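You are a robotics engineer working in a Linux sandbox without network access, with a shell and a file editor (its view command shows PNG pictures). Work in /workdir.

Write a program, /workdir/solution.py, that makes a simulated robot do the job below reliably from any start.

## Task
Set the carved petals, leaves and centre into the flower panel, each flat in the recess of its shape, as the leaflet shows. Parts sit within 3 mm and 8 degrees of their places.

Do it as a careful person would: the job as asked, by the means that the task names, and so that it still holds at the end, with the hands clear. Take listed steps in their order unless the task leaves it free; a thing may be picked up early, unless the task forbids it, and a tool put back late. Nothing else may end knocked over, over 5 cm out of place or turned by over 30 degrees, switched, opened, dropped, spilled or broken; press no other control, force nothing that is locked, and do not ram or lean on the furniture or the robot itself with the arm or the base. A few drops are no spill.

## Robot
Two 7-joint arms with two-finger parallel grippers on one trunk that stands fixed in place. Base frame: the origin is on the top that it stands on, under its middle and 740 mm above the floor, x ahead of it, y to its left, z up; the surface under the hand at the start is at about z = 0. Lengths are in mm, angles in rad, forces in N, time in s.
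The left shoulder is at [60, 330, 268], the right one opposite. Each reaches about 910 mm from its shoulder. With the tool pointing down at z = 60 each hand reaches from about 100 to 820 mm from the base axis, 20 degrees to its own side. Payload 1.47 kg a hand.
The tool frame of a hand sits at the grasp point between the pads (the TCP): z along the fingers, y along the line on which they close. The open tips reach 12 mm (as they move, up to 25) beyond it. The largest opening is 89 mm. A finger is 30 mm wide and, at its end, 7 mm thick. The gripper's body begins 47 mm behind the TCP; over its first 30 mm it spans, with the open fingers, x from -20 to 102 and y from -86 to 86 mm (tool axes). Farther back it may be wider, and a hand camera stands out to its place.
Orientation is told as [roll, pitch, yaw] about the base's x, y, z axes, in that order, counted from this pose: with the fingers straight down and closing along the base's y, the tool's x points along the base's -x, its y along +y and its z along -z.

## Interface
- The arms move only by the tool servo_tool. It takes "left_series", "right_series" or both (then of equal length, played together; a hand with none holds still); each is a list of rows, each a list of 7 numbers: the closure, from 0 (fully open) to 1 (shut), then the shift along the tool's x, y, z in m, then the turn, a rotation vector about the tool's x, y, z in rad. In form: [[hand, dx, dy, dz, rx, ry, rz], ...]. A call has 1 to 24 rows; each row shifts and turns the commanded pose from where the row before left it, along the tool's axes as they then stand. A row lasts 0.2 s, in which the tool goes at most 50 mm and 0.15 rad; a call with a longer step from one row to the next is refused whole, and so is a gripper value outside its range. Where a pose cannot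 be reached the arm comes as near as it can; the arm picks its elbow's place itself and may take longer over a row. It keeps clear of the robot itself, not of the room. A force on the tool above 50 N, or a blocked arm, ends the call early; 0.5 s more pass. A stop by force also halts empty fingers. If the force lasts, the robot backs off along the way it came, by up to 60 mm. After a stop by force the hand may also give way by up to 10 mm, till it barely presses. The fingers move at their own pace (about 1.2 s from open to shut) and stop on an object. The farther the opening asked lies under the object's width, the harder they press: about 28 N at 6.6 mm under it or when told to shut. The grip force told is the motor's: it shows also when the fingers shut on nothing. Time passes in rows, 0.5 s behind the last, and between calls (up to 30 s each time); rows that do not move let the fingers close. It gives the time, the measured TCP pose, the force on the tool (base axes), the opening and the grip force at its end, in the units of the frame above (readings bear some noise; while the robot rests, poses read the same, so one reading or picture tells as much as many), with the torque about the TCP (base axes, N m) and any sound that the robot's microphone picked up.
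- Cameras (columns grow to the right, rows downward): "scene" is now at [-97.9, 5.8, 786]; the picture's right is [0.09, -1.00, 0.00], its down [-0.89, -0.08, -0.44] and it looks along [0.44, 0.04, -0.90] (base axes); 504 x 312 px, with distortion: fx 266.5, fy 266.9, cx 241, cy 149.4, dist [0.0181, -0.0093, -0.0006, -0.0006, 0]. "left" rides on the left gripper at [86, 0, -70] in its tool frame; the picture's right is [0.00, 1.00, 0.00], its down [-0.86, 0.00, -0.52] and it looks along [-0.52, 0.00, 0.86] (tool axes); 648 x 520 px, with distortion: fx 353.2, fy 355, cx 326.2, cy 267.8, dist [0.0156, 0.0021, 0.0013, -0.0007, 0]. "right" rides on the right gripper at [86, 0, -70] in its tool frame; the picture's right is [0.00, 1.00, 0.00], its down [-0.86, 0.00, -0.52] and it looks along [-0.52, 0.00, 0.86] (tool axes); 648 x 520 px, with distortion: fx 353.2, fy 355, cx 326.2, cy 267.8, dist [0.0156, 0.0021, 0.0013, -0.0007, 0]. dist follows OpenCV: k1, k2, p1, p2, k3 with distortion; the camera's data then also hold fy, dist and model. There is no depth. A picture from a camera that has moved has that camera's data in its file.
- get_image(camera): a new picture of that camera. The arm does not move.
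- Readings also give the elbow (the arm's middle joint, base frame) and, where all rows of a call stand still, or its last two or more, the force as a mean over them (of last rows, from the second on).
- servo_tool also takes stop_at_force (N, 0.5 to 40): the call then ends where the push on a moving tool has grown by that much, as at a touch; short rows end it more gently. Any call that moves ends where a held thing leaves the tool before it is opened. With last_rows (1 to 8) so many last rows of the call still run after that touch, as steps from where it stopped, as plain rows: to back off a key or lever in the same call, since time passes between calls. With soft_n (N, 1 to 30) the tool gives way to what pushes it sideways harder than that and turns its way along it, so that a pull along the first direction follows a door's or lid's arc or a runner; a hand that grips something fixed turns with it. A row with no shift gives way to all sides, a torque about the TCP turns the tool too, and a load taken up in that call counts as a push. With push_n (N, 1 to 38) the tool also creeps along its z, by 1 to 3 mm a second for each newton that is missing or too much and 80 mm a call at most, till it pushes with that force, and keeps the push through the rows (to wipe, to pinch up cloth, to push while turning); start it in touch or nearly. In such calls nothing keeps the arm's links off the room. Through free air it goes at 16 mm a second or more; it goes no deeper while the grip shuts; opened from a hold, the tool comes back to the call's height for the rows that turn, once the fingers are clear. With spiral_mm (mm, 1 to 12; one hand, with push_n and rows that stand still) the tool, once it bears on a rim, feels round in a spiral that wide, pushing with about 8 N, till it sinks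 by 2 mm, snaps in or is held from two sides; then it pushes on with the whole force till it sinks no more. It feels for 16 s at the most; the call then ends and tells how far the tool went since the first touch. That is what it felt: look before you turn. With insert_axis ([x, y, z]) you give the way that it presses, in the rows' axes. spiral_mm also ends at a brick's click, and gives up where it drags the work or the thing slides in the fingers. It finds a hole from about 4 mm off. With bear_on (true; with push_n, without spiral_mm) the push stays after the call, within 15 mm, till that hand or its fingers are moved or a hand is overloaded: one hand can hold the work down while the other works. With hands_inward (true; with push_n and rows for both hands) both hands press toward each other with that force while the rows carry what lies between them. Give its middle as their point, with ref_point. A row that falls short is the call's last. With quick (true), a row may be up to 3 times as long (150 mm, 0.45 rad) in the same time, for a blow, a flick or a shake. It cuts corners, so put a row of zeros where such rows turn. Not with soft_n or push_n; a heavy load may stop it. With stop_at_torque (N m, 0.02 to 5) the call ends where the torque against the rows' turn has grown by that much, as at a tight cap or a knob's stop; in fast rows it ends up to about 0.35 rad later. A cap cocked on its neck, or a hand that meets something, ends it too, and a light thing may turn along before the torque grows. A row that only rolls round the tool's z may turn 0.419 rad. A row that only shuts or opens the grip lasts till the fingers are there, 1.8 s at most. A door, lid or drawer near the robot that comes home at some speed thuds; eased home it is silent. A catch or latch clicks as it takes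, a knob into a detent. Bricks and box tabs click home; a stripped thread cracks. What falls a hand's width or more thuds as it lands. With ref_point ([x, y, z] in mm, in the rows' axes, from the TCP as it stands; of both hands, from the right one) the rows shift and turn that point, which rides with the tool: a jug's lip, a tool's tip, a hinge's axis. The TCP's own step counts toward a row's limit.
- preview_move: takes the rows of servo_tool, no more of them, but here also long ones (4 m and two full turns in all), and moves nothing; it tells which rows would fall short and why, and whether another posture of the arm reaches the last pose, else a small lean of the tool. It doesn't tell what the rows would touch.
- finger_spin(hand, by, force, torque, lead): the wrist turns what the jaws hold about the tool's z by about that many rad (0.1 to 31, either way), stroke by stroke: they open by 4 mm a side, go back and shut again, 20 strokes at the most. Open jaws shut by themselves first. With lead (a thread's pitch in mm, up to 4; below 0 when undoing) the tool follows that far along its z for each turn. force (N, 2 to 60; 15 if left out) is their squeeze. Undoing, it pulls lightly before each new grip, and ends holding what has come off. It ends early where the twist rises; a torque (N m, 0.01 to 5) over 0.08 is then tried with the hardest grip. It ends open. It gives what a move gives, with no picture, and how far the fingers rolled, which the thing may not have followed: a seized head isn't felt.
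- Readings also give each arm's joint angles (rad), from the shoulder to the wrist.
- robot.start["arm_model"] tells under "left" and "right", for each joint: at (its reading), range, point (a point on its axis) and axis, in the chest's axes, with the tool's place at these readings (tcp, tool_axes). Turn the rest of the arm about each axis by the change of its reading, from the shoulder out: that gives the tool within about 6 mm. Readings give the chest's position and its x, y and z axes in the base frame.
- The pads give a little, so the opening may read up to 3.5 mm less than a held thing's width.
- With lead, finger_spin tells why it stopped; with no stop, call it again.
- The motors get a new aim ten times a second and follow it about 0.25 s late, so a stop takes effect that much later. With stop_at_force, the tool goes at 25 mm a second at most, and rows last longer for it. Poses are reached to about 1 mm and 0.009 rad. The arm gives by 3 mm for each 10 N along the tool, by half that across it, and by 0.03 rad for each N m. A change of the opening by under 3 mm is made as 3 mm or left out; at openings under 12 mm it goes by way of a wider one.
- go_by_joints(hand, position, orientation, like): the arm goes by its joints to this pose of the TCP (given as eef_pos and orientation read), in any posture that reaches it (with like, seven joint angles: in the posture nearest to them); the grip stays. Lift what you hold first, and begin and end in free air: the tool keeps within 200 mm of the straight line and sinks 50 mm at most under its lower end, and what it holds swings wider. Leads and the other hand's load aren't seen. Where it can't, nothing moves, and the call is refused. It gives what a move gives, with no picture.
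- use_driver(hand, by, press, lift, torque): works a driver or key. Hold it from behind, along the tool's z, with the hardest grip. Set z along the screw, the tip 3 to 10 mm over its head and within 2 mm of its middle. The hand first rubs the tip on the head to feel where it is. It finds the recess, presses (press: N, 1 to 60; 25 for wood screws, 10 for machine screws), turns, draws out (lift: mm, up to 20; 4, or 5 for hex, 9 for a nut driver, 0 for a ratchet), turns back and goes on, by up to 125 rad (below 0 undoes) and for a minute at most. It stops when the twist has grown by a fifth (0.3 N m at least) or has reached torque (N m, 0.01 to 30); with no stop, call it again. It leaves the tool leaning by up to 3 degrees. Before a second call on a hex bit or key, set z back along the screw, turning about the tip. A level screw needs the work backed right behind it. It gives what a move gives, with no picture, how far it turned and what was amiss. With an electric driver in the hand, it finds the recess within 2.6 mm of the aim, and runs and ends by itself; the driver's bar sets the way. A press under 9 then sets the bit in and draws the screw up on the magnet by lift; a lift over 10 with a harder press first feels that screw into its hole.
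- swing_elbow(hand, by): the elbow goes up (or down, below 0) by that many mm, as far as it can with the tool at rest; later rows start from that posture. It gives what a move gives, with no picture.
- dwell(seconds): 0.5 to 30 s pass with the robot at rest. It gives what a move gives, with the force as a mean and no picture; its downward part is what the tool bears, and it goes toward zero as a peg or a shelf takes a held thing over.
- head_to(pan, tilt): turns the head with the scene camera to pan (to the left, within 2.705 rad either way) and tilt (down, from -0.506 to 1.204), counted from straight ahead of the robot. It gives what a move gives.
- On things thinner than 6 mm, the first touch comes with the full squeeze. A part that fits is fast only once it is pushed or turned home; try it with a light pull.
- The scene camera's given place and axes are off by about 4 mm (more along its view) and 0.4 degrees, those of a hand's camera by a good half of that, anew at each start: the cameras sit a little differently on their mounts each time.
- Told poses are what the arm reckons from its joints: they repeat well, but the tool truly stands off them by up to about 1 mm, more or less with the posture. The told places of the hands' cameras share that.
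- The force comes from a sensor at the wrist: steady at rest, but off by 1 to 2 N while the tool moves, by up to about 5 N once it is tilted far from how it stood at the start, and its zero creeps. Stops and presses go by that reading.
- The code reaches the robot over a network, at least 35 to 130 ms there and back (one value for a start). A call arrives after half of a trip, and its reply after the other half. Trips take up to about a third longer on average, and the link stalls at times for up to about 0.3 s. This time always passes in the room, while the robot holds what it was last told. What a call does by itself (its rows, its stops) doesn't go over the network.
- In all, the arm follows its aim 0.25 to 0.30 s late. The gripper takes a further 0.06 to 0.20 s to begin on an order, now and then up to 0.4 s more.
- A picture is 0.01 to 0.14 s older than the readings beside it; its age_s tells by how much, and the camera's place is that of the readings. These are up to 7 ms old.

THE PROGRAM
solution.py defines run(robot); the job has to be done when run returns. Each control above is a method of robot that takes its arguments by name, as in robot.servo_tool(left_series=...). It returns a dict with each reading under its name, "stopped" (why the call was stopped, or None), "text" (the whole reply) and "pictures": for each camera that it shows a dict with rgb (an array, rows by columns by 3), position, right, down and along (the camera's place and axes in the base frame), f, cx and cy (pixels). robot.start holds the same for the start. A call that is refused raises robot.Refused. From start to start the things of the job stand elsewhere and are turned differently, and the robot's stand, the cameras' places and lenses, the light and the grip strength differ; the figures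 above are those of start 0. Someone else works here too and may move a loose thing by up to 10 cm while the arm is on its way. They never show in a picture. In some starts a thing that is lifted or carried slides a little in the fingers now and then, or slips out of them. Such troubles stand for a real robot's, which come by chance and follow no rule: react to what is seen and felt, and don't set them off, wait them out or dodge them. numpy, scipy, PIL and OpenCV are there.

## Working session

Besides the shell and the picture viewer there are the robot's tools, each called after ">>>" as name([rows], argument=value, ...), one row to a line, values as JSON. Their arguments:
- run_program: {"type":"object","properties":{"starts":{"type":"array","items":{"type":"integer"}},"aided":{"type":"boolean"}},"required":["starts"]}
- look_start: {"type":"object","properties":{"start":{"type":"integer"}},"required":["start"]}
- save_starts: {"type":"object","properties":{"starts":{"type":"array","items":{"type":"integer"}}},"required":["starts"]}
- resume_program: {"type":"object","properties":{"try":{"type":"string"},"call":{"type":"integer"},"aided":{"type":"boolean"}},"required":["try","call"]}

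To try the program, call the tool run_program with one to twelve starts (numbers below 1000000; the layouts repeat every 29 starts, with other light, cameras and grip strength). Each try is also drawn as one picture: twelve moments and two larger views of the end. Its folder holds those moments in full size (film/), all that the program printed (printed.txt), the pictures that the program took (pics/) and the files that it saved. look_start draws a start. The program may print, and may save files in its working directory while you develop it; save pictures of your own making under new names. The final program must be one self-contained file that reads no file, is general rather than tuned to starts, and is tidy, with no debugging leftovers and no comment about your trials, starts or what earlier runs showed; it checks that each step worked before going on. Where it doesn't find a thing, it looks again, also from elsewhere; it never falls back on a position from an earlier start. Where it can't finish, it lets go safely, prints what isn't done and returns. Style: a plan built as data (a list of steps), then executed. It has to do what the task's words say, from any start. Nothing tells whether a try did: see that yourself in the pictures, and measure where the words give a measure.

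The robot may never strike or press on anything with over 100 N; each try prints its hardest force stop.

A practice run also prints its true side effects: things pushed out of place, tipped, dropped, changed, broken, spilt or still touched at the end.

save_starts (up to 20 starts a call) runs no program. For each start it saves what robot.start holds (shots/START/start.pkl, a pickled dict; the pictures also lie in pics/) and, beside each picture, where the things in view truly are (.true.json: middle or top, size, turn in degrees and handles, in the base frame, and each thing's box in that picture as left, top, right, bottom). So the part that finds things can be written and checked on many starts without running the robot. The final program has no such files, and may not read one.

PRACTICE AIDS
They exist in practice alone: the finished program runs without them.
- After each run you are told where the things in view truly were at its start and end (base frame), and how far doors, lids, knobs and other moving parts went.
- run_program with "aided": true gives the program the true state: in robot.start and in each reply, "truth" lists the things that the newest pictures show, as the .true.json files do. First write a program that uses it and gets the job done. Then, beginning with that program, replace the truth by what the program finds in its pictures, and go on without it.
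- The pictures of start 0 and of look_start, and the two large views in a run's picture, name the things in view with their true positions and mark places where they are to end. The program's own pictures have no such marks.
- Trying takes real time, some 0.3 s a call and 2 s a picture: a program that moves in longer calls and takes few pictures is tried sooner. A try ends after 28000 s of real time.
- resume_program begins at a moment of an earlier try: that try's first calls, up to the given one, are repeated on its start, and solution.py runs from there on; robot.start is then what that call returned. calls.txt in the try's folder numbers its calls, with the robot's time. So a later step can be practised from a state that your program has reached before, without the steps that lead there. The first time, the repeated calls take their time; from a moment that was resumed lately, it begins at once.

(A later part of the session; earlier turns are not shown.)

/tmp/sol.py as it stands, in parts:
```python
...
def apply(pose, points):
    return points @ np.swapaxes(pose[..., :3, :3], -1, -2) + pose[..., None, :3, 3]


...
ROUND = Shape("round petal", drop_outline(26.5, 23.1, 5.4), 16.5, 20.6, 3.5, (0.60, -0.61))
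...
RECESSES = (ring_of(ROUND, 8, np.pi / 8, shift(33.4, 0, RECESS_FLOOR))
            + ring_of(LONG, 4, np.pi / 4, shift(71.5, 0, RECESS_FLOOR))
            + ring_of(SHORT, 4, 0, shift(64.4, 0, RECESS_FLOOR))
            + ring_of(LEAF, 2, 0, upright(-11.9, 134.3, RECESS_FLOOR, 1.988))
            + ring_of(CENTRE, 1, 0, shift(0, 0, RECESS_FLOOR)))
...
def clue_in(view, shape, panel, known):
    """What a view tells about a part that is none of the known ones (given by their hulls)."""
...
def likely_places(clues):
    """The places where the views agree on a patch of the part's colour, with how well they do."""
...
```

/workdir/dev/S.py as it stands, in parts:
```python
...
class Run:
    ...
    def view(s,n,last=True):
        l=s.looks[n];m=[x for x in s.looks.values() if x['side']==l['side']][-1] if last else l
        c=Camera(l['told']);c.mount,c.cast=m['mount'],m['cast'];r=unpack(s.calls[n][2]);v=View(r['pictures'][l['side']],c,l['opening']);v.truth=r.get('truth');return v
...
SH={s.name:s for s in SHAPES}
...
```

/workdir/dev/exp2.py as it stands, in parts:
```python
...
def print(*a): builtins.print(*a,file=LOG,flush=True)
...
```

```bash
cd /workdir/dev && export OMP_NUM_THREADS=1 OPENBLAS_NUM_THREADS=1 && grep -n "DROP\|MOVE\|SEARCH" ../runs/023_start10/log.txt | sed -n '2,4p;10,14p' | cut -c1-120; python - <<'EOF'
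from st import *
R=Run('023_start10');cl=[n for n in R.notes if n['kind']=='clues']
for n in cl:
    if not(270<n['n']<350 or 590<n['n']<640): continue
    V=[R.view(k) for k in [k for k in R.looks if k<=n['n']][-n['count']:]]
    known=[apply(p,SH[s].points) for s,p in n['loose']]+[apply(n['panel']@RECESSES[i].pose,RECESSES[i].shape.points) for i in n['seated']]
    pl,sc=likely_places([clue_in(v,ROUND,n['panel'],known) for v in V]);o=np.argsort(-sc)[:4]
    print(n['n'],n['count'],[(pl[i].astype(int).tolist(),round(float(sc[i]),2)) for i in o],[p[:2,3].round().tolist() for s,p in n['loose'] if s=='round petal'])
EOF
```

```text
9:#79 t144 MOVE left round petal (224.1 -288.1 0.0 y25.0 t0.0) -> 5 w23.0 o41 lean [0. 0.]/0 twist -1.35 j3 0.33 (1s)
12:   DROP (227.7 -252.0 45.5 y5.7 t0.4)
16:   SEARCH done [ 228.17 -252.22   18.  ] (20s)
27:   SEARCH done [ 555. -390.   18.] (13s)
28:#210 t389 MOVE right round petal (551.0 -383.5 0.0 y63.5 t0.0) -> 5 w26.5 o44 lean [0. 0.]/0 twist 0.39 j3 0.18 (2s)
33:#231 t420 MOVE right round petal (380.5 -378.1 0.0 y179.3 t0.0) -> 4 w26.5 o44 lean [0. 0.]/0 twist -1.64 j3 -0.15 (1
38:#250 t447 MOVE right round petal (288.8 -339.2 0.0 y97.1 t0.0) -> 3 w26.5 o44 lean [ -0. -10.]/-10 twist -0.10 j3 -0.
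41:   DROP (284.4 -340.6 82.1 y97.7 t57.7)
271 3 [([280, -424, 10], 0.79), ([420, -544, 30], 0.49), ([528, -112, 40], 0.33), ([548, -84, 20], 0.32)] [[424.0, -14.0], [164.0, -88.0], [496.0, -264.0], [185.0, -372.0]]
275 1 [([280, -420, 20], 0.4), ([224, -664, 10], 0.31), ([340, -684, 10], 0.28), ([284, -664, 10], 0.28)] [[424.0, -14.0], [164.0, -88.0], [496.0, -264.0], [185.0, -372.0]]
275 0 [([140, 624, 30], 0.69), ([288, -340, 10], 0.66), ([84, 620, 40], 0.66), ([84, 652, 40], 0.65)] [[424.0, -14.0], [164.0, -88.0], [496.0, -264.0], [185.0, -372.0]]
275 0 [([140, 624, 30], 0.69), ([288, -340, 10], 0.66), ([84, 620, 40], 0.66), ([84, 652, 40], 0.65)] [[424.0, -14.0], [164.0, -88.0], [496.0, -264.0], [185.0, -372.0]]
305 12 [([280, -424, 10], 0.81), ([140, 624, 30], 0.69), ([84, 620, 40], 0.66), ([228, -640, 40], 0.59)] [[424.0, -14.0], [164.0, -88.0], [496.0, -264.0], [185.0, -372.0]]
308 1 [([280, -420, 20], 0.4), ([224, -664, 10], 0.31), ([340, -664, 10], 0.28), ([336, -624, 30], 0.28)] [[424.0, -14.0], [164.0, -88.0], [496.0, -264.0], [185.0, -372.0]]
312 1 [([528, -128, 20], 0.24)] [[424.0, -14.0], [164.0, -88.0], [496.0, -264.0], [185.0, -372.0]]
316 1 [([148, 616, 40], 0.33), ([84, 620, 30], 0.31), ([88, 656, 30], 0.3), ([32, 628, 40], 0.25)] [[424.0, -14.0], [164.0, -88.0], [496.0, -264.0], [185.0, -372.0]]
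340 10 [([280, -428, 10], 0.8), ([136, 632, 10], 0.64), ([388, -640, 40], 0.63), ([68, 632, 10], 0.62)] [[424.0, -14.0], [164.0, -88.0], [496.0, -264.0], [185.0, -372.0]]
343 1 [([280, -420, 20], 0.4), ([224, -664, 10], 0.3), ([340, -680, 10], 0.28), ([280, -552, 20], 0.27)] [[424.0, -14.0], [164.0, -88.0], [496.0, -264.0], [185.0, -372.0]]
343 0 [([136, 628, 10], 0.66), ([136, 664, 20], 0.64), ([72, 628, 10], 0.63), ([420, -544, 30], 0.55)] [[424.0, -14.0], [164.0, -88.0], [496.0, -264.0], [185.0, -372.0]]
347 1 [([140, 616, 30], 0.34), ([80, 616, 30], 0.32), ([12, 696, 20], 0.31), ([-40, 640, 20], 0.27)] [[424.0, -14.0], [164.0, -88.0], [496.0, -264.0], [185.0, -372.0]]
619 12 [([280, -424, 10], 0.81), ([140, 624, 30], 0.69), ([84, 620, 40], 0.65), ([84, 652, 40], 0.65)] []
622 1 [([280, -420, 20], 0.39), ([224, -664, 10], 0.3), ([344, -692, 10], 0.27), ([284, -660, 10], 0.25)] []
626 1 [] []
626 0 [([184, -372, 10], 0.71), ([136, 628, 10], 0.66), ([136, 664, 20], 0.64), ([72, 628, 10], 0.63)] []
```

```bash
cd /workdir; wc -l src/*.py; ls dev; ls
```

```text
  198 src/a_base.py
  265 src/b_vision.py
   77 src/c_panel.py
   67 src/c_stray.py
   94 src/d_room.py
  226 src/e_arm.py
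  366 src/f_plan.py
  432 src/g_job.py
 1725 total
S.py
a1.py
a2.py
a3.py
a4.py
a5.py
a6.py
a7.py
a8.py
b1.py
b10.py
b2.py
b3.py
b4.py
b5.py
b6.py
b7.py
b8.py
b9.py
build.py
c1.py
c2.py
cam.py
colours.pkl
cov.py
cov2.py
data.py
drift.py
drift2.py
drop.py
e1.py
e_.py
ed.py
elb.py
exp2.py
hooks.py
ins.py
lib0.py
lib1.py
miss.py
mont.py
nm.py
o.png
ov.py
p1.py
panels.pkl
psim.py
pv.py
pv2.py
rec.py
replay.py
s1.py
s2.py
s3.py
scenes0.png
scenes1.png
sd.sh
sight.pkl
sm.py
st.py
st2.py
survey_exp.py
t1.py
t2.py
t3.py
tr.py
tr2.py
truth.pkl
x.py
dev
pics
runs
shots
solution.py
src
src_v1
start0
```

```bash
cd /workdir; cat src/a_base.py src/b_vision.py
```

```text
"""Sets the carved petals, leaves and centre into the flower panel, in the leaflet's order.

Lengths are in mm, angles in rad. A pose is a 4 x 4 matrix. A part's own frame lies in the middle
of its foot, with x along its length (outward, once it is set) and z up.
"""
from collections import Counter, namedtuple
from contextlib import suppress
from dataclasses import dataclass
from functools import cached_property
from itertools import islice, product

import cv2
import numpy as np
from scipy import ndimage
from scipy.spatial.transform import Rotation

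UP = np.array([0.0, 0.0, 1.0])


class Trouble(Exception):
    """A step did not work out."""


# ---------------------------------------------------------------- poses

def turn(axis, angle):
    """Poses turned about x (0), y (1) or z (2); the angle may be an array."""
    angle = np.asarray(angle, float)
    pose = np.tile(np.eye(4), angle.shape + (1, 1))
    i, j = (axis + 1) % 3, (axis + 2) % 3
    pose[..., i, i] = pose[..., j, j] = np.cos(angle)
    pose[..., j, i], pose[..., i, j] = np.sin(angle), -np.sin(angle)
    return pose


def shift(x=0.0, y=0.0, z=0.0):
    """Shifted poses; the lengths may be arrays."""
    offset = np.stack(np.broadcast_arrays(x, y, z), -1)
    pose = np.tile(np.eye(4), offset.shape[:-1] + (1, 1))
    pose[..., :3, 3] = offset
    return pose


def upright(x, y, z, yaw):
    return shift(x, y, z) @ turn(2, yaw)


def nudged(pose, step):
    """The pose shifted by step[:3] and turned about its own origin by step[3:], in outer axes."""
    new = pose.copy()
    new[:3, :3] = Rotation.from_rotvec(step[3:]).as_matrix() @ pose[:3, :3]
    new[:3, 3] += step[:3]
    return new


def difference(start, end):
    """The step that nudges start into end."""
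    rotation = Rotation.from_matrix(end[:3, :3] @ start[:3, :3].T)
    return np.r_[end[:3, 3] - start[:3, 3], rotation.as_rotvec()]


def apply(pose, points):
    return points @ np.swapaxes(pose[..., :3, :3], -1, -2) + pose[..., None, :3, 3]


def yaw_of(pose):
    return np.arctan2(pose[..., 1, 0], pose[..., 0, 0])


def tilt_of(pose):
    return np.arccos(np.clip(pose[..., 2, 2], -1, 1))


def wrap(angle):
    return (angle + np.pi) % (2 * np.pi) - np.pi


def unit(vectors):
    return vectors / np.maximum(np.linalg.norm(vectors, axis=-1, keepdims=True), 1e-9)


def gap(one, other):
    """The distance between two poses, seen from above."""
    return np.linalg.norm(one[..., :2, 3] - other[..., :2, 3], axis=-1)


def box(xs, ys, zs):
    return np.array([(x, y, z) for x in xs for y in ys for z in zs], float)


def at_height(outline, z):
    return np.c_[outline, np.full(len(outline), z)]


def outward(outline):
    """The outward normals of an outline that runs counterclockwise."""
    along = np.roll(outline, -1, 0) - np.roll(outline, 1, 0)
    return unit(np.c_[along[:, 1], -along[:, 0]])


# ---------------------------------------------------------------- the parts and the panel

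def mirrored(half):
    return np.r_[half, (half * [1, -1])[-2:0:-1]]


def petal_outline(length, width, blunt=0.6, sharp=0.975):
    s = np.linspace(1, 0, 25)
    s = (1 - np.cos(np.pi * s)) / 4 + s * s / 2
    widest = blunt / (blunt + sharp)
    half = (s / widest) ** blunt * ((1 - s) / (1 - widest)) ** sharp * width / 2
    return mirrored(np.c_[(s - 0.5) * length, half])


def drop_outline(length, width, tip_radius):
    radius = width / 2
    corner = np.arccos((tip_radius - radius) / (length - radius - tip_radius))
    a, b = np.linspace(0, corner, 11), np.linspace(corner, np.pi, 5)
    blunt = np.c_[length / 2 + radius * (np.cos(a) - 1), radius * np.sin(a)]
    tip = np.c_[tip_radius * (np.cos(b) + 1) - length / 2, tip_radius * np.sin(b)]
    return mirrored(np.r_[blunt, np.linspace(blunt[-1], tip[0], 5)[1:-1], tip])


def disc_outline(diameter):
    a = np.arange(32) * np.pi / 16
    return np.c_[np.cos(a), np.sin(a)] * diameter / 2


@dataclass(frozen=True, eq=False)
class Shape:
    """A kind of part: a straight prism with a rounded shoulder."""
    name: str
    outline: np.ndarray
    shoulder: float
    height: float
    crown: float
    colour: tuple

    @cached_property
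    def points(self):
        """The corners of its hull."""
        size = np.ptp(self.outline, axis=0)
        rings = [(0.3, 0.0), (0.0, 0.6), (0.0, self.shoulder),
                 (0.3 * self.crown, 0.3 * self.shoulder + 0.7 * self.height), (self.crown, self.height)]
        return np.concatenate([at_height(self.outline * (1 - 2 * inset / size), z) for inset, z in rings])

    @property
    def middle(self):
        return np.array([[0.0, 0.0, self.height / 2]])


# Colours are log(red / green), log(blue / green).
ROUND = Shape("round petal", drop_outline(26.5, 23.1, 5.4), 16.5, 20.6, 3.5, (0.60, -0.61))
LONG = Shape("long petal", petal_outline(56.7, 32.2), 12.9, 16.2, 6.0, (0.24, -0.36))
SHORT = Shape("short petal", petal_outline(42.6, 32.2), 12.9, 16.2, 5.6, (0.35, -0.92))
LEAF = Shape("leaf", petal_outline(68.8, 36.2), 12.7, 16.2, 5.8, (-0.10, -0.63))
CENTRE = Shape("centre", disc_outline(33.3), 27.5, 31.2, 5.5, (0.35, -0.21))
SHAPES = (ROUND, LONG, SHORT, LEAF, CENTRE)
MAT, TABLE, PALE = (0.34, 0.11), (-0.02, -0.28), (0.06, -0.07)
PANEL_WOOD, RECESS_WOOD = (0.67, -0.52), (0.41, -0.365)

PANEL_HALF = np.array([96.0, 186.0])
PANEL_TOP, RECESS_FLOOR, RECESS_PLAY = 18.0, 12.2, 0.3
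CLAMPS = [box((x - 11.5, x + 11.5), (y - 14.5, y + 14.5), (0, 28)) for x in (-54, 54) for y in (-191, 191)]

Recess = namedtuple("Recess", "shape pose")


def ring_of(shape, count, first, pose):
    return [Recess(shape, turn(2, first + 2 * np.pi * k / count) @ pose) for k in range(count)]


# The places of the parts in the panel's frame, whose y runs along the panel's length.
RECESSES = (ring_of(ROUND, 8, np.pi / 8, shift(33.4, 0, RECESS_FLOOR))
            + ring_of(LONG, 4, np.pi / 4, shift(71.5, 0, RECESS_FLOOR))
            + ring_of(SHORT, 4, 0, shift(64.4, 0, RECESS_FLOOR))
            + ring_of(LEAF, 2, 0, upright(-11.9, 134.3, RECESS_FLOOR, 1.988))
            + ring_of(CENTRE, 1, 0, shift(0, 0, RECESS_FLOOR)))


# ---------------------------------------------------------------- the gripper

FULL_OPENING = 88.8
FINGER_HALF_WIDTH = 15.0


def fingertip(opening):
    """How far the fingertips reach beyond the TCP."""
    return np.interp(opening, [0, 18, 26.7, 36, 44.8, 62, 88.8], [24.6, 25.6, 25.4, 24.6, 23.7, 20.5, 12.3])


def finger_hulls(opening):
    """Convex pieces that hold both fingers and their links, in the tool's frame."""
    tip, pad, wide = fingertip(opening), opening / 2, (-FINGER_HALF_WIDTH, FINGER_HALF_WIDTH)
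    one = [box(wide, (pad, pad + 7), (tip, tip - 18)),
           box(wide, (pad, pad + 13), (tip - 18, tip - 42)),
           np.r_[box((-13, 13), (pad + 3, pad + 23), (tip - 40,)), box((-16, 16), (10, 56), (-52,))]]
    return one + [piece * [1, -1, 1] for piece in one]


# ---------------------------------------------------------------- pictures

def rigid(axes, origin):
    """The pose whose x, y and z axes come nearest to the given ones."""
    left, _, right = np.linalg.svd(np.array(axes, float).T)
    pose = shift(*origin)
    pose[:3, :3] = left @ right
    return pose


def camera_pose(picture):
    return rigid([picture["right"], picture["down"], picture["along"]], picture["position"])


class Camera:
    """A hand camera: where it sits on the tool, and its colour cast."""

    def __init__(self, mount):
        self.told_mount = self.mount = mount
        self.cast = np.zeros(2)


class View:
    """One picture of a hand camera."""

    def __init__(self, picture, camera, opening):
        self.camera, self.opening = camera, opening
        self.tool = camera_pose(picture) @ np.linalg.inv(camera.told_mount)
        self.lens = np.array([[picture["f"], 0, picture["cx"]],
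                              [0, picture.get("fy", picture["f"]), picture["cy"]], [0, 0, 1]])
        self.distortion = np.array(picture.get("dist", np.zeros(5)), float)
        # The camera sharpens brightness and blurs colour; give both the same softness.
        ycc = cv2.cvtColor(np.asarray(picture["rgb"], np.float32), cv2.COLOR_RGB2YCrCb)
        ycc[..., 0] = cv2.GaussianBlur(ycc[..., 0], (0, 0), 1.2)
        ycc[..., 1:] = cv2.GaussianBlur(ycc[..., 1:], (0, 0), 0.6)
        self.rgb = np.maximum(cv2.cvtColor(ycc, cv2.COLOR_YCrCb2RGB), 0) + 3
        self.size = self.rgb.shape[:2]

    @property
    def pose(self):
        return self.tool @ self.camera.mount

    @property
    def eye(self):
        return self.pose[:3, 3]

    def project(self, points):
        pose = self.pose
        local = (points - pose[:3, 3]) @ pose[:3, :3]
        depth = np.maximum(local[..., 2], 1e-3)
        x, y = np.clip(local[..., 0] / depth, -4, 4), np.clip(local[..., 1] / depth, -4, 4)
        k1, k2, p1, p2, k3 = self.distortion
        r2 = np.minimum(x * x + y * y, 4)
        radial = 1 + r2 * (k1 + r2 * (k2 + r2 * k3))
        bent = np.stack([x * radial + 2 * p1 * x * y + p2 * (r2 + 2 * x * x),
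                         y * radial + 2 * p2 * x * y + p1 * (r2 + 2 * y * y)], -1)
        return bent * np.diag(self.lens)[:2] + self.lens[:2, 2]

    def locate(self, pixel, z):
        """The point at height z that a pixel shows."""
        x, y = cv2.undistortPoints(np.reshape(pixel, (1, 1, 2)).astype(float), self.lens, self.distortion)[0, 0]
        ray = self.pose[:3, :3] @ [x, y, 1]
        return self.eye + ray * (z - self.eye[2]) / min(ray[2], -1e-3)

    def covered(self, hulls, margin=0):
        """The pixels that convex bodies cover, widened by a margin."""
        mask = np.zeros(self.size, np.uint8)
        for points in hulls:
            corners = cv2.convexHull(np.round(self.project(points) * 16).astype(np.int32))
            cv2.fillConvexPoly(mask, corners, 1, shift=4)
        return grown(mask, margin)

    def fingers(self, margin):
        return self.covered([apply(self.tool, piece) for piece in finger_hulls(self.opening)], margin)

    def pick(self, image, pixels, outside):
        """The image's values at the nearest pixels."""
        column, row = np.moveaxis(np.round(pixels).astype(int), -1, 0)
        inside = (column >= 0) & (column < self.size[1]) & (row >= 0) & (row < self.size[0])
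        return np.where(inside, image[row * inside, column * inside], outside)

    def colour(self, rgb):
        """log(red / green) and log(blue / green), made up for the camera's cast and for bleaching in bright light."""
        logs = np.log(rgb)
        bleached = np.clip((rgb.max(-1, keepdims=True) - 225) / 30, 0, 1)
        return (logs[..., ::2] - logs[..., 1:2] - self.camera.cast.astype(np.float32)) * (1 + 0.5 * bleached)

    def unlike(self, *colours):
        """For each of the colours, how far every pixel is from it."""
        own = self.colour(self.rgb)
        return np.array([np.hypot(own[..., 0] - u, own[..., 1] - v) for u, v in colours])


def grown(mask, pixels):
    """A mask widened (or, below 0, narrowed) by so many pixels."""
    disc = cv2.getStructuringElement(cv2.MORPH_ELLIPSE, (2 * abs(pixels) + 1,) * 2)
    return (cv2.dilate if pixels > 0 else cv2.erode)(mask.astype(np.uint8), disc) > 0


def blobs(mask, least):
    """The connected regions of a mask that have at least so many pixels."""
    count, labels, stats, _ = cv2.connectedComponentsWithStats(mask.astype(np.uint8), connectivity=4)
    return [labels == i for i in range(1, count) if stats[i, cv2.CC_STAT_AREA] >= least]


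def measure_cast(views):
    """Sets a camera's colour cast from how it shows the mat and the table."""
    camera = views[0].camera
    for _ in range(3):
        colours = np.concatenate([view.colour(view.rgb[::4, ::4][view.rgb[::4, ::4].max(-1) < 245])
                                  for view in views])
        errors = [colours - known for known in (MAT, TABLE)]
        errors = [error[np.linalg.norm(error, axis=1) < 0.17] for error in errors]
        errors = [np.median(error, axis=0) for error in errors if len(error) > 500]
        if errors:
            camera.cast = camera.cast + np.mean(errors, axis=0)


def edge_offsets(view, pixels, normals, reach):
    """Finds the border between two colours along each normal, within so many pixels.

    Gives the offsets, how clear each border is, and the colours on its inner side. Each pixel is
    split into shares of both colours, so that shading does not shift the border.
    """
    steps = np.arange(-reach - 2.5, reach + 2.6, 0.5)
    at = (pixels[:, None] + normals[:, None] * steps[:, None]).astype(np.float32)
    profile = cv2.remap(view.rgb, at[..., 0], at[..., 1], cv2.INTER_LINEAR, borderMode=cv2.BORDER_REPLICATE)
    profile = profile.astype(float)
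    sides = np.stack([profile[:, :3].mean(1), profile[:, -3:].mean(1)], 1)
    tie = 0.01 * np.linalg.norm(sides, axis=2).prod(1)[:, None, None]
    gram = sides @ sides.transpose(0, 2, 1) + tie + np.eye(2)
    shares = np.linalg.solve(gram, sides @ profile.transpose(0, 2, 1) + tie)
    outer = np.clip(shares[:, 1] / np.maximum(shares.sum(1), 0.2), -0.2, 1.2)
    slope = outer[:, 4:] - outer[:, :-4]
    peak, best = slope.max(1), slope.argmax(1)
    weight = np.maximum(slope - 0.5 * peak[:, None], 0) * (abs(np.arange(slope.shape[1]) - best[:, None]) < 6)
    offsets = weight @ steps[2:-2] / np.maximum(weight.sum(1), 1e-9)
    contrast = np.log(sides[:, 0] / sides[:, 1])
    contrast = np.linalg.norm(contrast - 0.8 * contrast.mean(1, keepdims=True), axis=1)
    clear = np.clip(contrast / 0.15, 0, 1) * (peak > 0.3) * (abs(offsets) < reach + 0.5)
    return offsets, clear, view.colour(sides[:, 0])


def settle(misses, weights, start, leeway, tolerance):
    """Robust least squares: misses far over the tolerance count little; the unknowns stay about 0 by their leeway."""
    x = start
    for _ in range(3):
        miss = misses(x)
        slopes = np.stack([misses(x + 1e-5 * axis) - miss for axis in np.eye(len(x))]) / 1e-5
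        pull = slopes * weights / (1 + (miss / tolerance) ** 2)
        x = x - np.linalg.solve(pull @ slopes.T + np.diag(leeway ** -2.0), pull @ miss + x / leeway ** 2)
    return x


# ---------------------------------------------------------------- finding the parts

Fit = namedtuple("Fit", "pose agreement seen")
LYING = np.array([15, 15, 0.7, 0.003, 0.003, 0.6])
SURE = 0.74


def silhouette(view, shape, pose, count=100):
    """Evenly spread points of a part (in its own frame) on its outline in a view, and the normals there."""
    points = shape.points
    pixels = view.project(apply(pose, points))
    order = cv2.convexHull(pixels.astype(np.float32), returnPoints=False).ravel()
    order = np.r_[order, order[0]]
    run = np.r_[0, np.cumsum(np.linalg.norm(np.diff(pixels[order], axis=0), axis=1))]
    spread = np.arange(count) * run[-1] / count
    rim = np.stack([np.interp(spread, run, column) for column in points[order].T], 1)
    return rim, outward(view.project(apply(pose, rim)))


def fit_part(views, shape, guess, leeway, reaches=(5, 3, 2, 2), hidden=None):
    """Fits a part's outline to its edges in the views.

    The leeway tells how far the pose may lie from the guess (x, y, z and the turns about them).
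    The result's agreement is the share of the outline in sight that lies on an edge of the part.
    """
    hidden = hidden or [view.fingers(4) for view in views]
    step, agreement, seen = np.zeros(6), 0.0, 0.0
    for reach in reaches:
        edges, in_sight = [], 0
        for view, mask in zip(views, hidden):
            rim, normals = silhouette(view, shape, nudged(guess, step))
            pixels = view.project(apply(nudged(guess, step), rim))
            offsets, clear, colours = edge_offsets(view, pixels, normals, reach)
            free = ~view.pick(mask, pixels, True) & ~view.pick(mask, pixels + 3 * normals, True)
            weights = free * clear * (np.linalg.norm(colours - shape.colour, axis=1) < 0.4)
            edges.append((view, rim, normals, pixels + normals * offsets[:, None], weights))
            in_sight += free.sum()

        def misses(x):
            pose = nudged(guess, x)
            return np.concatenate([((view.project(apply(pose, rim)) - found) * normals).sum(1)
                                   for view, rim, normals, found, _ in edges])

        weights = np.concatenate([edge[-1] for edge in edges])
        step = settle(misses, weights, step, leeway, 0.3 * reach)
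        agreement = ((abs(misses(step)) < 0.9) & (weights > 0.2)).sum() / max(in_sight, 1)
        seen = in_sight / len(weights)
    return Fit(nudged(guess, step), agreement, seen)


def overlap(view, shape, pose, blob, hidden):
    """Intersection over union of a part's outline with a blob's hull."""
    body = view.covered([apply(pose, shape.points)]) & ~hidden
    blob = blob.astype(np.uint8)
    blob = (cv2.fillConvexPoly(blob, cv2.convexHull(cv2.findNonZero(blob)), 1) > 0) & ~hidden
    return (body & blob).sum() / max((body | blob).sum(), 1)


def part_masks(view):
    """For each kind of part, the pixels that may show it."""
    unlike = view.unlike(*[shape.colour for shape in SHAPES], MAT, TABLE, PALE)
    parts, backdrop = unlike[:len(SHAPES)], unlike[len(SHAPES):].min(0)
    nearest = parts.min(0)
    return {shape: grown(grown((own < backdrop) & (own < nearest + 0.1) & (own < 0.45), -2), 2)
            for shape, own in zip(SHAPES, parts)}


def standard_form(pixels):
    """The convex hull of pixels, centred and scaled to an area of 1000, with its former middle and area."""
    hull = cv2.convexHull(pixels.astype(np.float32))
    moments = cv2.moments(hull)
    area = max(moments["m00"], 1e-6)
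    middle = np.array([moments["m10"], moments["m01"]]) / area
    return ((hull - middle) * np.sqrt(1000 / area)).astype(np.float32), middle, area


def match_blob(view, shape, blob):
    """Upright poses on the table in which a part would look like a blob, the likeliest first."""
    form, middle, area = standard_form(cv2.findNonZero(grown(blob, 1).astype(np.uint8)))
    x, y, _ = view.locate(middle, shape.height / 2)
    scores, poses = [], []
    for yaw in np.arange(1 if shape is CENTRE else 24) * np.pi / 12:
        own_form, own_middle, own_area = standard_form(view.project(apply(upright(x, y, 0, yaw), shape.points)))
        scores.append(cv2.intersectConvexConvex(form, own_form)[0] * (0.55 < area / own_area < 1.7))
        poses.append(upright(*view.locate(2 * middle - own_middle, shape.height / 2)[:2], 0, yaw))
    scores = np.array(scores)
    peaks = np.flatnonzero((scores >= np.roll(scores, 1)) & (scores >= np.roll(scores, -1)) & (scores > 780))
    return [poses[i] for i in peaks[np.argsort(-scores[peaks])][:3]]


def on_table(shape, pose):
    """The nearest pose in which the part stands upright on the table."""
    return upright(*apply(pose, shape.middle)[0, :2], 0, 0.0 if shape is CENTRE else yaw_of(pose))


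Sighting = namedtuple("Sighting", "shape pose score")


def sight_parts(view, hidden):
    """The parts that a view shows standing on the table."""
    sightings = []
    for shape, mask in part_masks(view).items():
        for blob in blobs(mask & ~hidden, 120):
            fits = [fit_part([view], shape, pose, LYING, hidden=[hidden]) for pose in match_blob(view, shape, blob)]
            scores = [fit.agreement * overlap(view, shape, fit.pose, grown(blob, 1), hidden) * (fit.seen > 0.5)
                      for fit in fits]
            if max(scores, default=0) > SURE:
                sightings.append(Sighting(shape, on_table(shape, fits[np.argmax(scores)].pose), max(scores)))
    return sightings
```

```bash
cd /workdir; cat src/g_job.py
```

```text
# ---------------------------------------------------------------- the job

SAFE_HEIGHT = 330.0
# For the left arm (the right one mirrors them): the camera's place, and the last joint's angle.
SURVEY = [((450, 530, 435), 0.9), ((250, 430, 435), 0.9), ((250, 130, 435), 1.7),
          ((500, 80, 435), 0.0), ((500, 380, 435), 0.0), ((200, 480, 435), -0.9)]
SECOND_SURVEY = [((250, 580, 435), -1.7), ((350, 430, 435), -0.9), ((350, 80, 435), -1.7),
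                 ((600, 380, 435), 0.0), ((250, 230, 435), 0.9)]
PARKED = ((410, 570, SAFE_HEIGHT + 50), 0.0)
# Close looks at a place: the last joint's angle and the camera's slant.
SIDES = ((-1.8, 0.6), (0.0, 0.2), (1.8, 0.6))
HELD = np.array([2.0, 2.0, 0.7, 0.002, 0.002, 0.08])
SUNK_WITHIN, FLUSH_WITHIN = 2.6, 1.5


class Job:
    def __init__(self, robot):
        self.arms = [Arm(robot, "left"), Arm(robot, "right")]
        self.world = Planner(self.arms)
        self.parked = set()
        self.views, self.known = [], []

    # ---- getting about

    @staticmethod
    def station(arm, place, twist):
        """A place and yaw given for the left arm, for this arm."""
        sign = np.sign(arm.shoulder[1])
        place = np.array(place) * [1, sign, 1]
        return place, arm.yaw_for(place, sign * twist)

    @staticmethod
    def fly(arm, pose):
        """Moves to a pose, both ends being above everything."""
        ways = [arm.sweep(arm.pose, pose, bulge) for bulge in BULGES]
        arm.follow([min(ways, key=lambda way: np.sum(~arm.posture(way)[0]))])

    def travel(self, arm, pose, opening, then=()):
        """Takes an empty hand to a pose, if there is a way and the arm could go on along the further legs."""
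        legs = self.world.route(arm, arm.pose, pose, max(opening, arm.opening), self.world.solids())
        if not legs:
            return False
        for other in self.arms:
            if other is not arm:
                self.park(other)
        if not arm.would_reach([*legs, *then]):
            return False
        self.parked.discard(arm)
        arm.asked = opening
        arm.follow(legs)
        return True

    def park(self, arm):
        if arm in self.parked:
            return
        place, yaw = self.station(arm, *PARKED)
        pose = upright(*place, yaw) @ DOWN
        legs = self.world.room and self.world.route(arm, arm.pose, pose, arm.opening, self.world.solids())
        if legs:
            arm.follow(legs)
        else:
            arm.go(shift(z=max(0, SAFE_HEIGHT - arm.pose[2, 3])) @ arm.pose, 45)
            self.fly(arm, pose)
        if abs(arm.joints[2]) > 0.2:
            arm.straighten()
        self.parked.add(arm)

    def clear_hands(self):
        for arm in self.arms:
            self.park(arm)

    def raise_hands(self):
        for arm in self.arms:
            arm.asked = FULL_OPENING
            arm.go(shift(z=max(0, SAFE_HEIGHT - arm.pose[2, 3])) @ arm.pose, 45)
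        for arm in sorted(self.arms, key=lambda arm: -abs(arm.pose[1, 3])):
            arm.go(arm.pose @ turn(2, np.clip(arm.twist, -1.5, 1.5) - arm.twist), 45)
            self.park(arm)

    # ---- looking

    def look_at(self, arm, point, distance, twist, slant):
        """A picture of a point from about that side; None if the arm finds no place for it."""
        for farther, aside in product((0, 60, 120), (0, 0.4, -0.4, 0.8, -0.8)):
            yaw = arm.yaw_for(point, twist + aside)
            back = turn(2, yaw)[:3, :3] @ [-np.sin(slant), 0, np.cos(slant)]
            pose = arm.looking(point + (distance + farther) * back, yaw, slant)
            if (self.world.clearance(arm, pose[None], FULL_OPENING, self.world.solids()) > 5
                    and self.travel(arm, pose, FULL_OPENING)):
                return arm.look()
        return None

    def views_of(self, point, distance, count=3):
        """Pictures of a point from several sides."""
        arms = sorted(self.arms, key=lambda arm: abs(np.linalg.norm(point - arm.shoulder) - 470))
        views = (self.look_at(arm, point, distance, *side) for arm in arms for side in SIDES)
        return list(islice(filter(None, views), count))

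    def overview(self, stations):
        """Pictures of the whole table from above."""
        views = []
        self.clear_hands()
        for arm in self.arms:
            self.parked.discard(arm)
            arm.asked = FULL_OPENING
            for eye, twist in stations:
                self.fly(arm, arm.looking(*self.station(arm, eye, twist)))
                views.append(arm.look())
            measure_cast(views[-len(stations):])
            self.park(arm)
        return views

    def hidden_in(self, view):
        """The pixels that the fingers, the panel and the parts in it cover."""
        world = self.world
        seated = [apply(world.seat(i), RECESSES[i].shape.points) for i in world.seated]
        return view.fingers(6) | view.covered(panel_hulls(world.panel) + seated, 1)

    def map_room(self):
        """Takes whatever the survey shows, other than the panel and the parts, for obstacles."""
        world = self.world
        self.known += [apply(pose, shape.points) for shape, pose in world.standing()]
        posts = [MAST] + [post for arm in self.arms for post in base_posts(arm.shoulder)]
        world.room = Room(self.views, panel_hulls(world.panel) + self.known, posts)

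    def take_stock(self):
        """Finds the loose parts and the obstacles in the survey's pictures."""
        world = self.world
        sightings = [seen for view in self.views for seen in sight_parts(view, self.hidden_in(view))]
        world.loose, self.known = [], []

        def support(seen):
            return seen.score + sum(other.score for other in sightings
                                    if other.shape is seen.shape and gap(other.pose, seen.pose) < 8)

        for seen in sorted(sightings, key=support, reverse=True):
            if world.missing(seen.shape) and all(gap(seen.pose, part.pose) > 20 for part in world.loose):
                world.loose.append(Part(seen.shape, seen.pose))
        self.map_room()

    def find_panel(self):
        """Finds the panel, and from close pictures of it where the cameras truly sit; tells whether it did."""
        world, rough = self.world, locate_panel(self.views)
        if rough is None:
            return False
        above = [view for view in self.views if gap(view.pose, rough) < 370]
        world.panel, _ = fit_panel(above, rough)
        self.take_stock()
        close = self.views_of(world.panel[:3, 3] + PANEL_TOP * UP, 200, 6)
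        self.views += close
        world.panel, agreement = fit_panel(above + close, world.panel)
        return agreement > 0.55

    def survey(self):
        """Finds the panel, the parts and the obstacles."""
        found = False
        for stations in (SURVEY, SECOND_SURVEY):
            self.views += self.overview(stations)
            found = found or self.find_panel()
            if found:
                self.take_stock()
                if not any(self.world.missing(shape) for shape in SHAPES):
                    return
        if not found:
            raise Trouble("the flower panel is not to be seen")

    def add(self, part):
        """Notes a further loose part; the room may have taken it for an obstacle."""
        self.world.loose.append(part)
        if self.world.room.free_around(part.middle[None]) < 0:
            self.map_room()

    def note(self, view):
        """Brings the upright loose parts up to date with a picture."""
        world, hidden = self.world, self.hidden_in(view)
        sightings = sorted(sight_parts(view, hidden), key=lambda seen: -seen.score)
        bare = ground_pixels(view, []) & ~hidden
        for part in [part for part in world.loose if not part.toppled]:
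            near = [seen for seen in sightings if seen.shape is part.shape and gap(seen.pose, part.pose) < 15]
            pixels = view.project(apply(part.pose, 0.6 * part.shape.points + 0.4 * part.shape.middle))
            if near and (np.linalg.norm(view.eye - part.middle) < 300 or gap(near[0].pose, part.pose) > 5):
                part.pose = near[0].pose
            elif not near and view.pick(bare, pixels, False).mean() > 0.5:
                world.loose.remove(part)
        for seen in sightings:
            close_by = np.linalg.norm(view.eye - seen.pose[:3, 3]) < 400
            if close_by and world.missing(seen.shape) and all(gap(seen.pose, part.pose) > 20 for part in world.loose):
                self.add(Part(seen.shape, seen.pose))

    def clues(self, views, shape):
        known = [apply(pose, kind.points) for kind, pose in self.world.standing()]
        return [clue_in(view, shape, self.world.panel, known) for view in views]

    def inspect(self, shape, place):
        """Looks closely at a place for a part of this kind and notes how it lies; tells whether it is there."""
        clues = self.clues(self.views_of(place, 170), shape)
        places, _ = likely_places(clues)
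        distances = np.linalg.norm(places - place, axis=1)
        if len(clues) < 2 or distances.min(initial=np.inf) > 40:
            return False
        pose, quality = fit_tumbled(clues, shape, places[distances.argmin()])
        if quality < (0.55 if self.world.room.free_around(apply(pose, shape.middle)) > 0 else 0.8):
            return False
        self.add(Part(shape, on_table(shape, pose) if tilt_of(pose) < 0.15 and pose[2, 3] < 4 else pose))
        return True

    def search(self, shape, point=None):
        """Finds a further part of this kind: round a point first, then on the whole table."""
        for stations in ([None] if point is not None else []) + [SURVEY, SECOND_SURVEY]:
            views = self.overview(stations) if stations else self.views_of(point, 280)
            places, strengths = likely_places(self.clues(views, shape))
            strengths += 0.4 * (self.world.room.free_around(places) > 0)
            if any(self.inspect(shape, place) for place in places[np.argsort(-strengths)][:3]):
                return
        raise Trouble(f"no {shape.name} is to be seen within reach")

    def find_again(self, part, point):
        """Forgets where a part was, and looks for it from that point on."""
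        if part in self.world.loose:
            self.world.loose.remove(part)
        if self.world.missing(part.shape):
            self.search(part.shape, np.r_[point[:2], PANEL_TOP])

    def review(self):
        """Makes sure that every recess shows its part."""
        world = self.world
        views = self.views_of(world.panel[:3, 3] + PANEL_TOP * UP, 280)
        for shape in SHAPES:
            clues = [clue_in(view, shape, world.panel, []) for view in views]
            for i in [i for i in world.seated if RECESSES[i].shape is shape]:
                top = apply(world.seat(i), at_height(shape.outline / 2, shape.height))
                if sum(view.pick(likeness, view.project(top), 0).sum() for view, _, likeness in clues) < 0:
                    world.seated.remove(i)
        if len(world.seated) < len(RECESSES):
            raise Trouble("not every recess shows its part")

    # ---- handling one part

    def approach(self, shape):
        """Chooses a move for a part of this kind and takes the hand above that part; None if there is none."""
        for arm in self.arms:
            if arm.askew:
                self.park(arm)
        for move in self.world.moves(shape):
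            grasp = move.part.pose @ move.grip
            hover, deep, lifted = (backed(grasp, distance) for distance in (HOVER, -4, LIFT))
            carry = self.carry_route(move, lifted, np.linalg.inv(move.grip), move.target)
            if carry and self.travel(move.arm, hover, move.opening, [
                    line(hover, deep), line(deep, lifted), *carry, line(carry[-1][-1], move.target @ move.grip)]):
                return move
        return None

    def confirm(self, move):
        """Whether the part is seen to stand where the move expects it, or so near that the grip still fits."""
        part, shape, planned, view = move.part, move.part.shape, move.part.pose, move.arm.look()
        self.note(view)
        fit = fit_part([view], shape, part.pose, LYING, hidden=[self.hidden_in(view)])
        if part not in self.world.loose or fit.agreement < 0.65:
            self.find_again(part, part.middle)
            return False
        part.pose = on_table(shape, fit.pose)
        moved = np.linalg.norm(apply(part.pose, shape.points) - apply(planned, shape.points), axis=1).max()
        cost, opening = self.world.pick_costs(move.arm, part, Grips(move.grip[None], np.array([move.width]), 0))
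        return moved < 1.5 or (moved < 8 and np.isfinite(cost[0]) and opening[0] >= move.opening)

    def carry_route(self, move, start, held, target):
        points = move.part.shape.points
        end = raised(target, CARRY - apply(target, points)[:, 2].min()) @ np.linalg.inv(held)
        return self.world.route(move.arm, start, end, move.width, self.world.solids(move.part), apply(held, points[::3]))

    def carry(self, move, held, target):
        legs = self.carry_route(move, move.arm.pose, held, target)
        if not legs:
            raise Trouble(f"there is no way to carry the {move.part.shape.name}")
        move.arm.follow(legs, 30)

    def pick_up(self, move, away=backed):
        """Grasps and lifts the part; gives its pose in the tool's frame."""
        arm, part = move.arm, move.part
        pose = part.pose @ move.grip
        arm.go(away(pose, 24))
        if arm.feel(away(pose, 24), pose, 6):
            raise Trouble(f"the fingers met something beside a {part.shape.name}")
        arm.set_opening(move.width - 12)
        if abs(arm.opening - move.width + 0.5) > (7 if part.toppled else 3.5):
            raise Trouble(f"the fingers did not close on the {part.shape.name}")
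        held = np.linalg.inv(arm.pose) @ part.pose
        held[1, 3] = np.linalg.inv(move.grip)[1, 3]
        arm.go(away(arm.pose, LIFT))
        return held

    @staticmethod
    def check_hold(move, held):
        """The held part's pose in the tool's frame, as the hand's camera shows it if it shows it clearly."""
        view = move.arm.look()
        expected = view.tool @ held
        fit = fit_part([view], move.part.shape, expected, HELD, (6, 4, 3, 2, 2))
        pose = raised(fit.pose, expected[2, 3] - fit.pose[2, 3]) if fit.agreement > 0.5 else expected
        return np.linalg.inv(view.tool) @ pose

    def put_down(self, move, held, target):
        """Puts the held part on the table and takes the hand away."""
        arm, pose = move.arm, target @ np.linalg.inv(held)
        self.carry(move, held, target)
        arm.go(raised(pose, 14))
        arm.feel(raised(pose, 14), raised(pose, -4), 3)
        arm.set_opening(move.opening if target is move.part.pose else move.width + WIDE)
        arm.go(backed(arm.pose, HOVER))
        move.part.pose = target

    def insert(self, move, held):
        """Lowers the held part into its recess, feeling for it if need be; tells whether it sank in."""
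        arm, seat = move.arm, move.target @ np.linalg.inv(held)
        self.carry(move, held, move.target)
        arm.go(raised(seat, 20))
        arm.feel(raised(seat, 20), raised(seat, -3), 3)
        for options in ({}, {"spiral_mm": 3}):
            if arm.pose[2, 3] - seat[2, 3] > SUNK_WITHIN:
                arm.push_down(6, **options)
        sunk = arm.pose[2, 3] - seat[2, 3] < SUNK_WITHIN
        if sunk:
            arm.set_opening(move.width + NARROW)
        else:
            self.world.avoid(arm)
        arm.lift(CARRY if sunk else CARRY - PANEL_TOP)
        return sunk

    def press_home(self, move):
        """Presses on the inserted part with shut fingers; tells whether its top lies as low as it should."""
        for arm in sorted(self.arms, key=lambda arm: arm is not move.arm):
            for pose in self.world.pressing_poses(arm, move.recess)[:3]:
                above = raised(pose, 22)
                if self.travel(arm, above, 0, [line(above, pose)]):
                    arm.set_opening(0)
                    arm.feel(raised(pose, 12), raised(pose, -5), 4)
                    height = arm.pose[2, 3] - pose[2, 3]
                    arm.go(raised(pose, 35))
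                    return height < FLUSH_WITHIN
        return True

    def take_out(self, move):
        """Takes a part that sits badly out of its recess, and puts it back where it stood."""
        former, move.part.pose = move.part.pose, move.target
        self.world.seated.remove(move.recess)
        self.world.loose.append(move.part)
        if not self.travel(move.arm, raised(move.target @ move.grip, CARRY), move.width + NARROW):
            raise Trouble(f"there is no way back to the {move.part.shape.name}")
        held = self.pick_up(move, raised)
        self.world.avoid(move.arm)
        move.part.pose = former
        self.put_down(move, held, former)

    def carry_out(self, move):
        """Takes the part to its target, or else back to where it stood."""
        part, held = move.part, self.pick_up(move)
        if move.recess is None:
            self.put_down(move, held, move.target)
        elif not self.insert(move, self.check_hold(move, held)):
            self.put_down(move, held, part.pose)
        else:
            self.world.loose.remove(part)
            self.world.seated.add(move.recess)
            if not self.press_home(move):
                self.take_out(move)

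    @staticmethod
    def let_go(arm, opening):
        """Frees a hand after a mishap; what it still holds is first lowered till it stands."""
        if arm.holding:
            arm.feel(arm.pose, raised(arm.pose, -arm.pose[2, 3]), 3)
        arm.set_opening(opening)
        arm.go(raised(backed(arm.pose, LIFT), LIFT))

    def attempt(self, shape):
        """Makes one move with a part of this kind, or one search for such a part."""
        move = self.approach(shape)
        if move is None:
            self.search(shape)
        elif move.part.toppled or self.confirm(move):
            toppled = move.part.toppled
            try:
                self.carry_out(move)
            except Trouble:
                point = (move.arm.pose @ np.linalg.inv(move.grip))[:3, 3]
                self.world.avoid(move.arm)
                self.let_go(move.arm, move.opening)
                self.find_again(move.part, point)
            else:
                if toppled:
                    self.find_again(move.part, move.part.middle)

    def set_part(self, shape):
        """Sets one part of this kind."""
        wanted, troubles = len(self.world.vacant(shape)) - 1, []
        for _ in range(20):
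            try:
                self.attempt(shape)
            except Trouble as trouble:
                troubles.append(trouble)
                if len(troubles) == 3:
                    raise
                self.clear_hands()
            if len(self.world.vacant(shape)) <= wanted:
                return
        raise Trouble(f"a {shape.name} would not go into its recess")

    def give_up(self, trouble):
        """Tells what is not done, and leaves the hands empty and clear as far as they can be moved."""
        left = Counter(recess.shape.name for i, recess in enumerate(RECESSES) if i not in self.world.seated)
        print(f"Not done: {trouble}. Still to be set:", ", ".join(f"{n} x {name}" for name, n in left.items()) or "nothing")
        for arm in self.arms:
            with suppress(Trouble):
                if arm.holding:
                    self.let_go(arm, arm.opening + WIDE)
                self.park(arm)


# The parts are set in the leaflet's order, which is that of RECESSES.
PLAN = ([(Job.raise_hands,), (Job.survey,)]
        + [(Job.set_part, recess.shape) for recess in RECESSES]
        + [(Job.review,), (Job.clear_hands,)])


def run(robot):
    job = Job(robot)
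    try:
        for step, *arguments in PLAN:
            step(job, *arguments)
    except Trouble as trouble:
        job.give_up(trouble)
```

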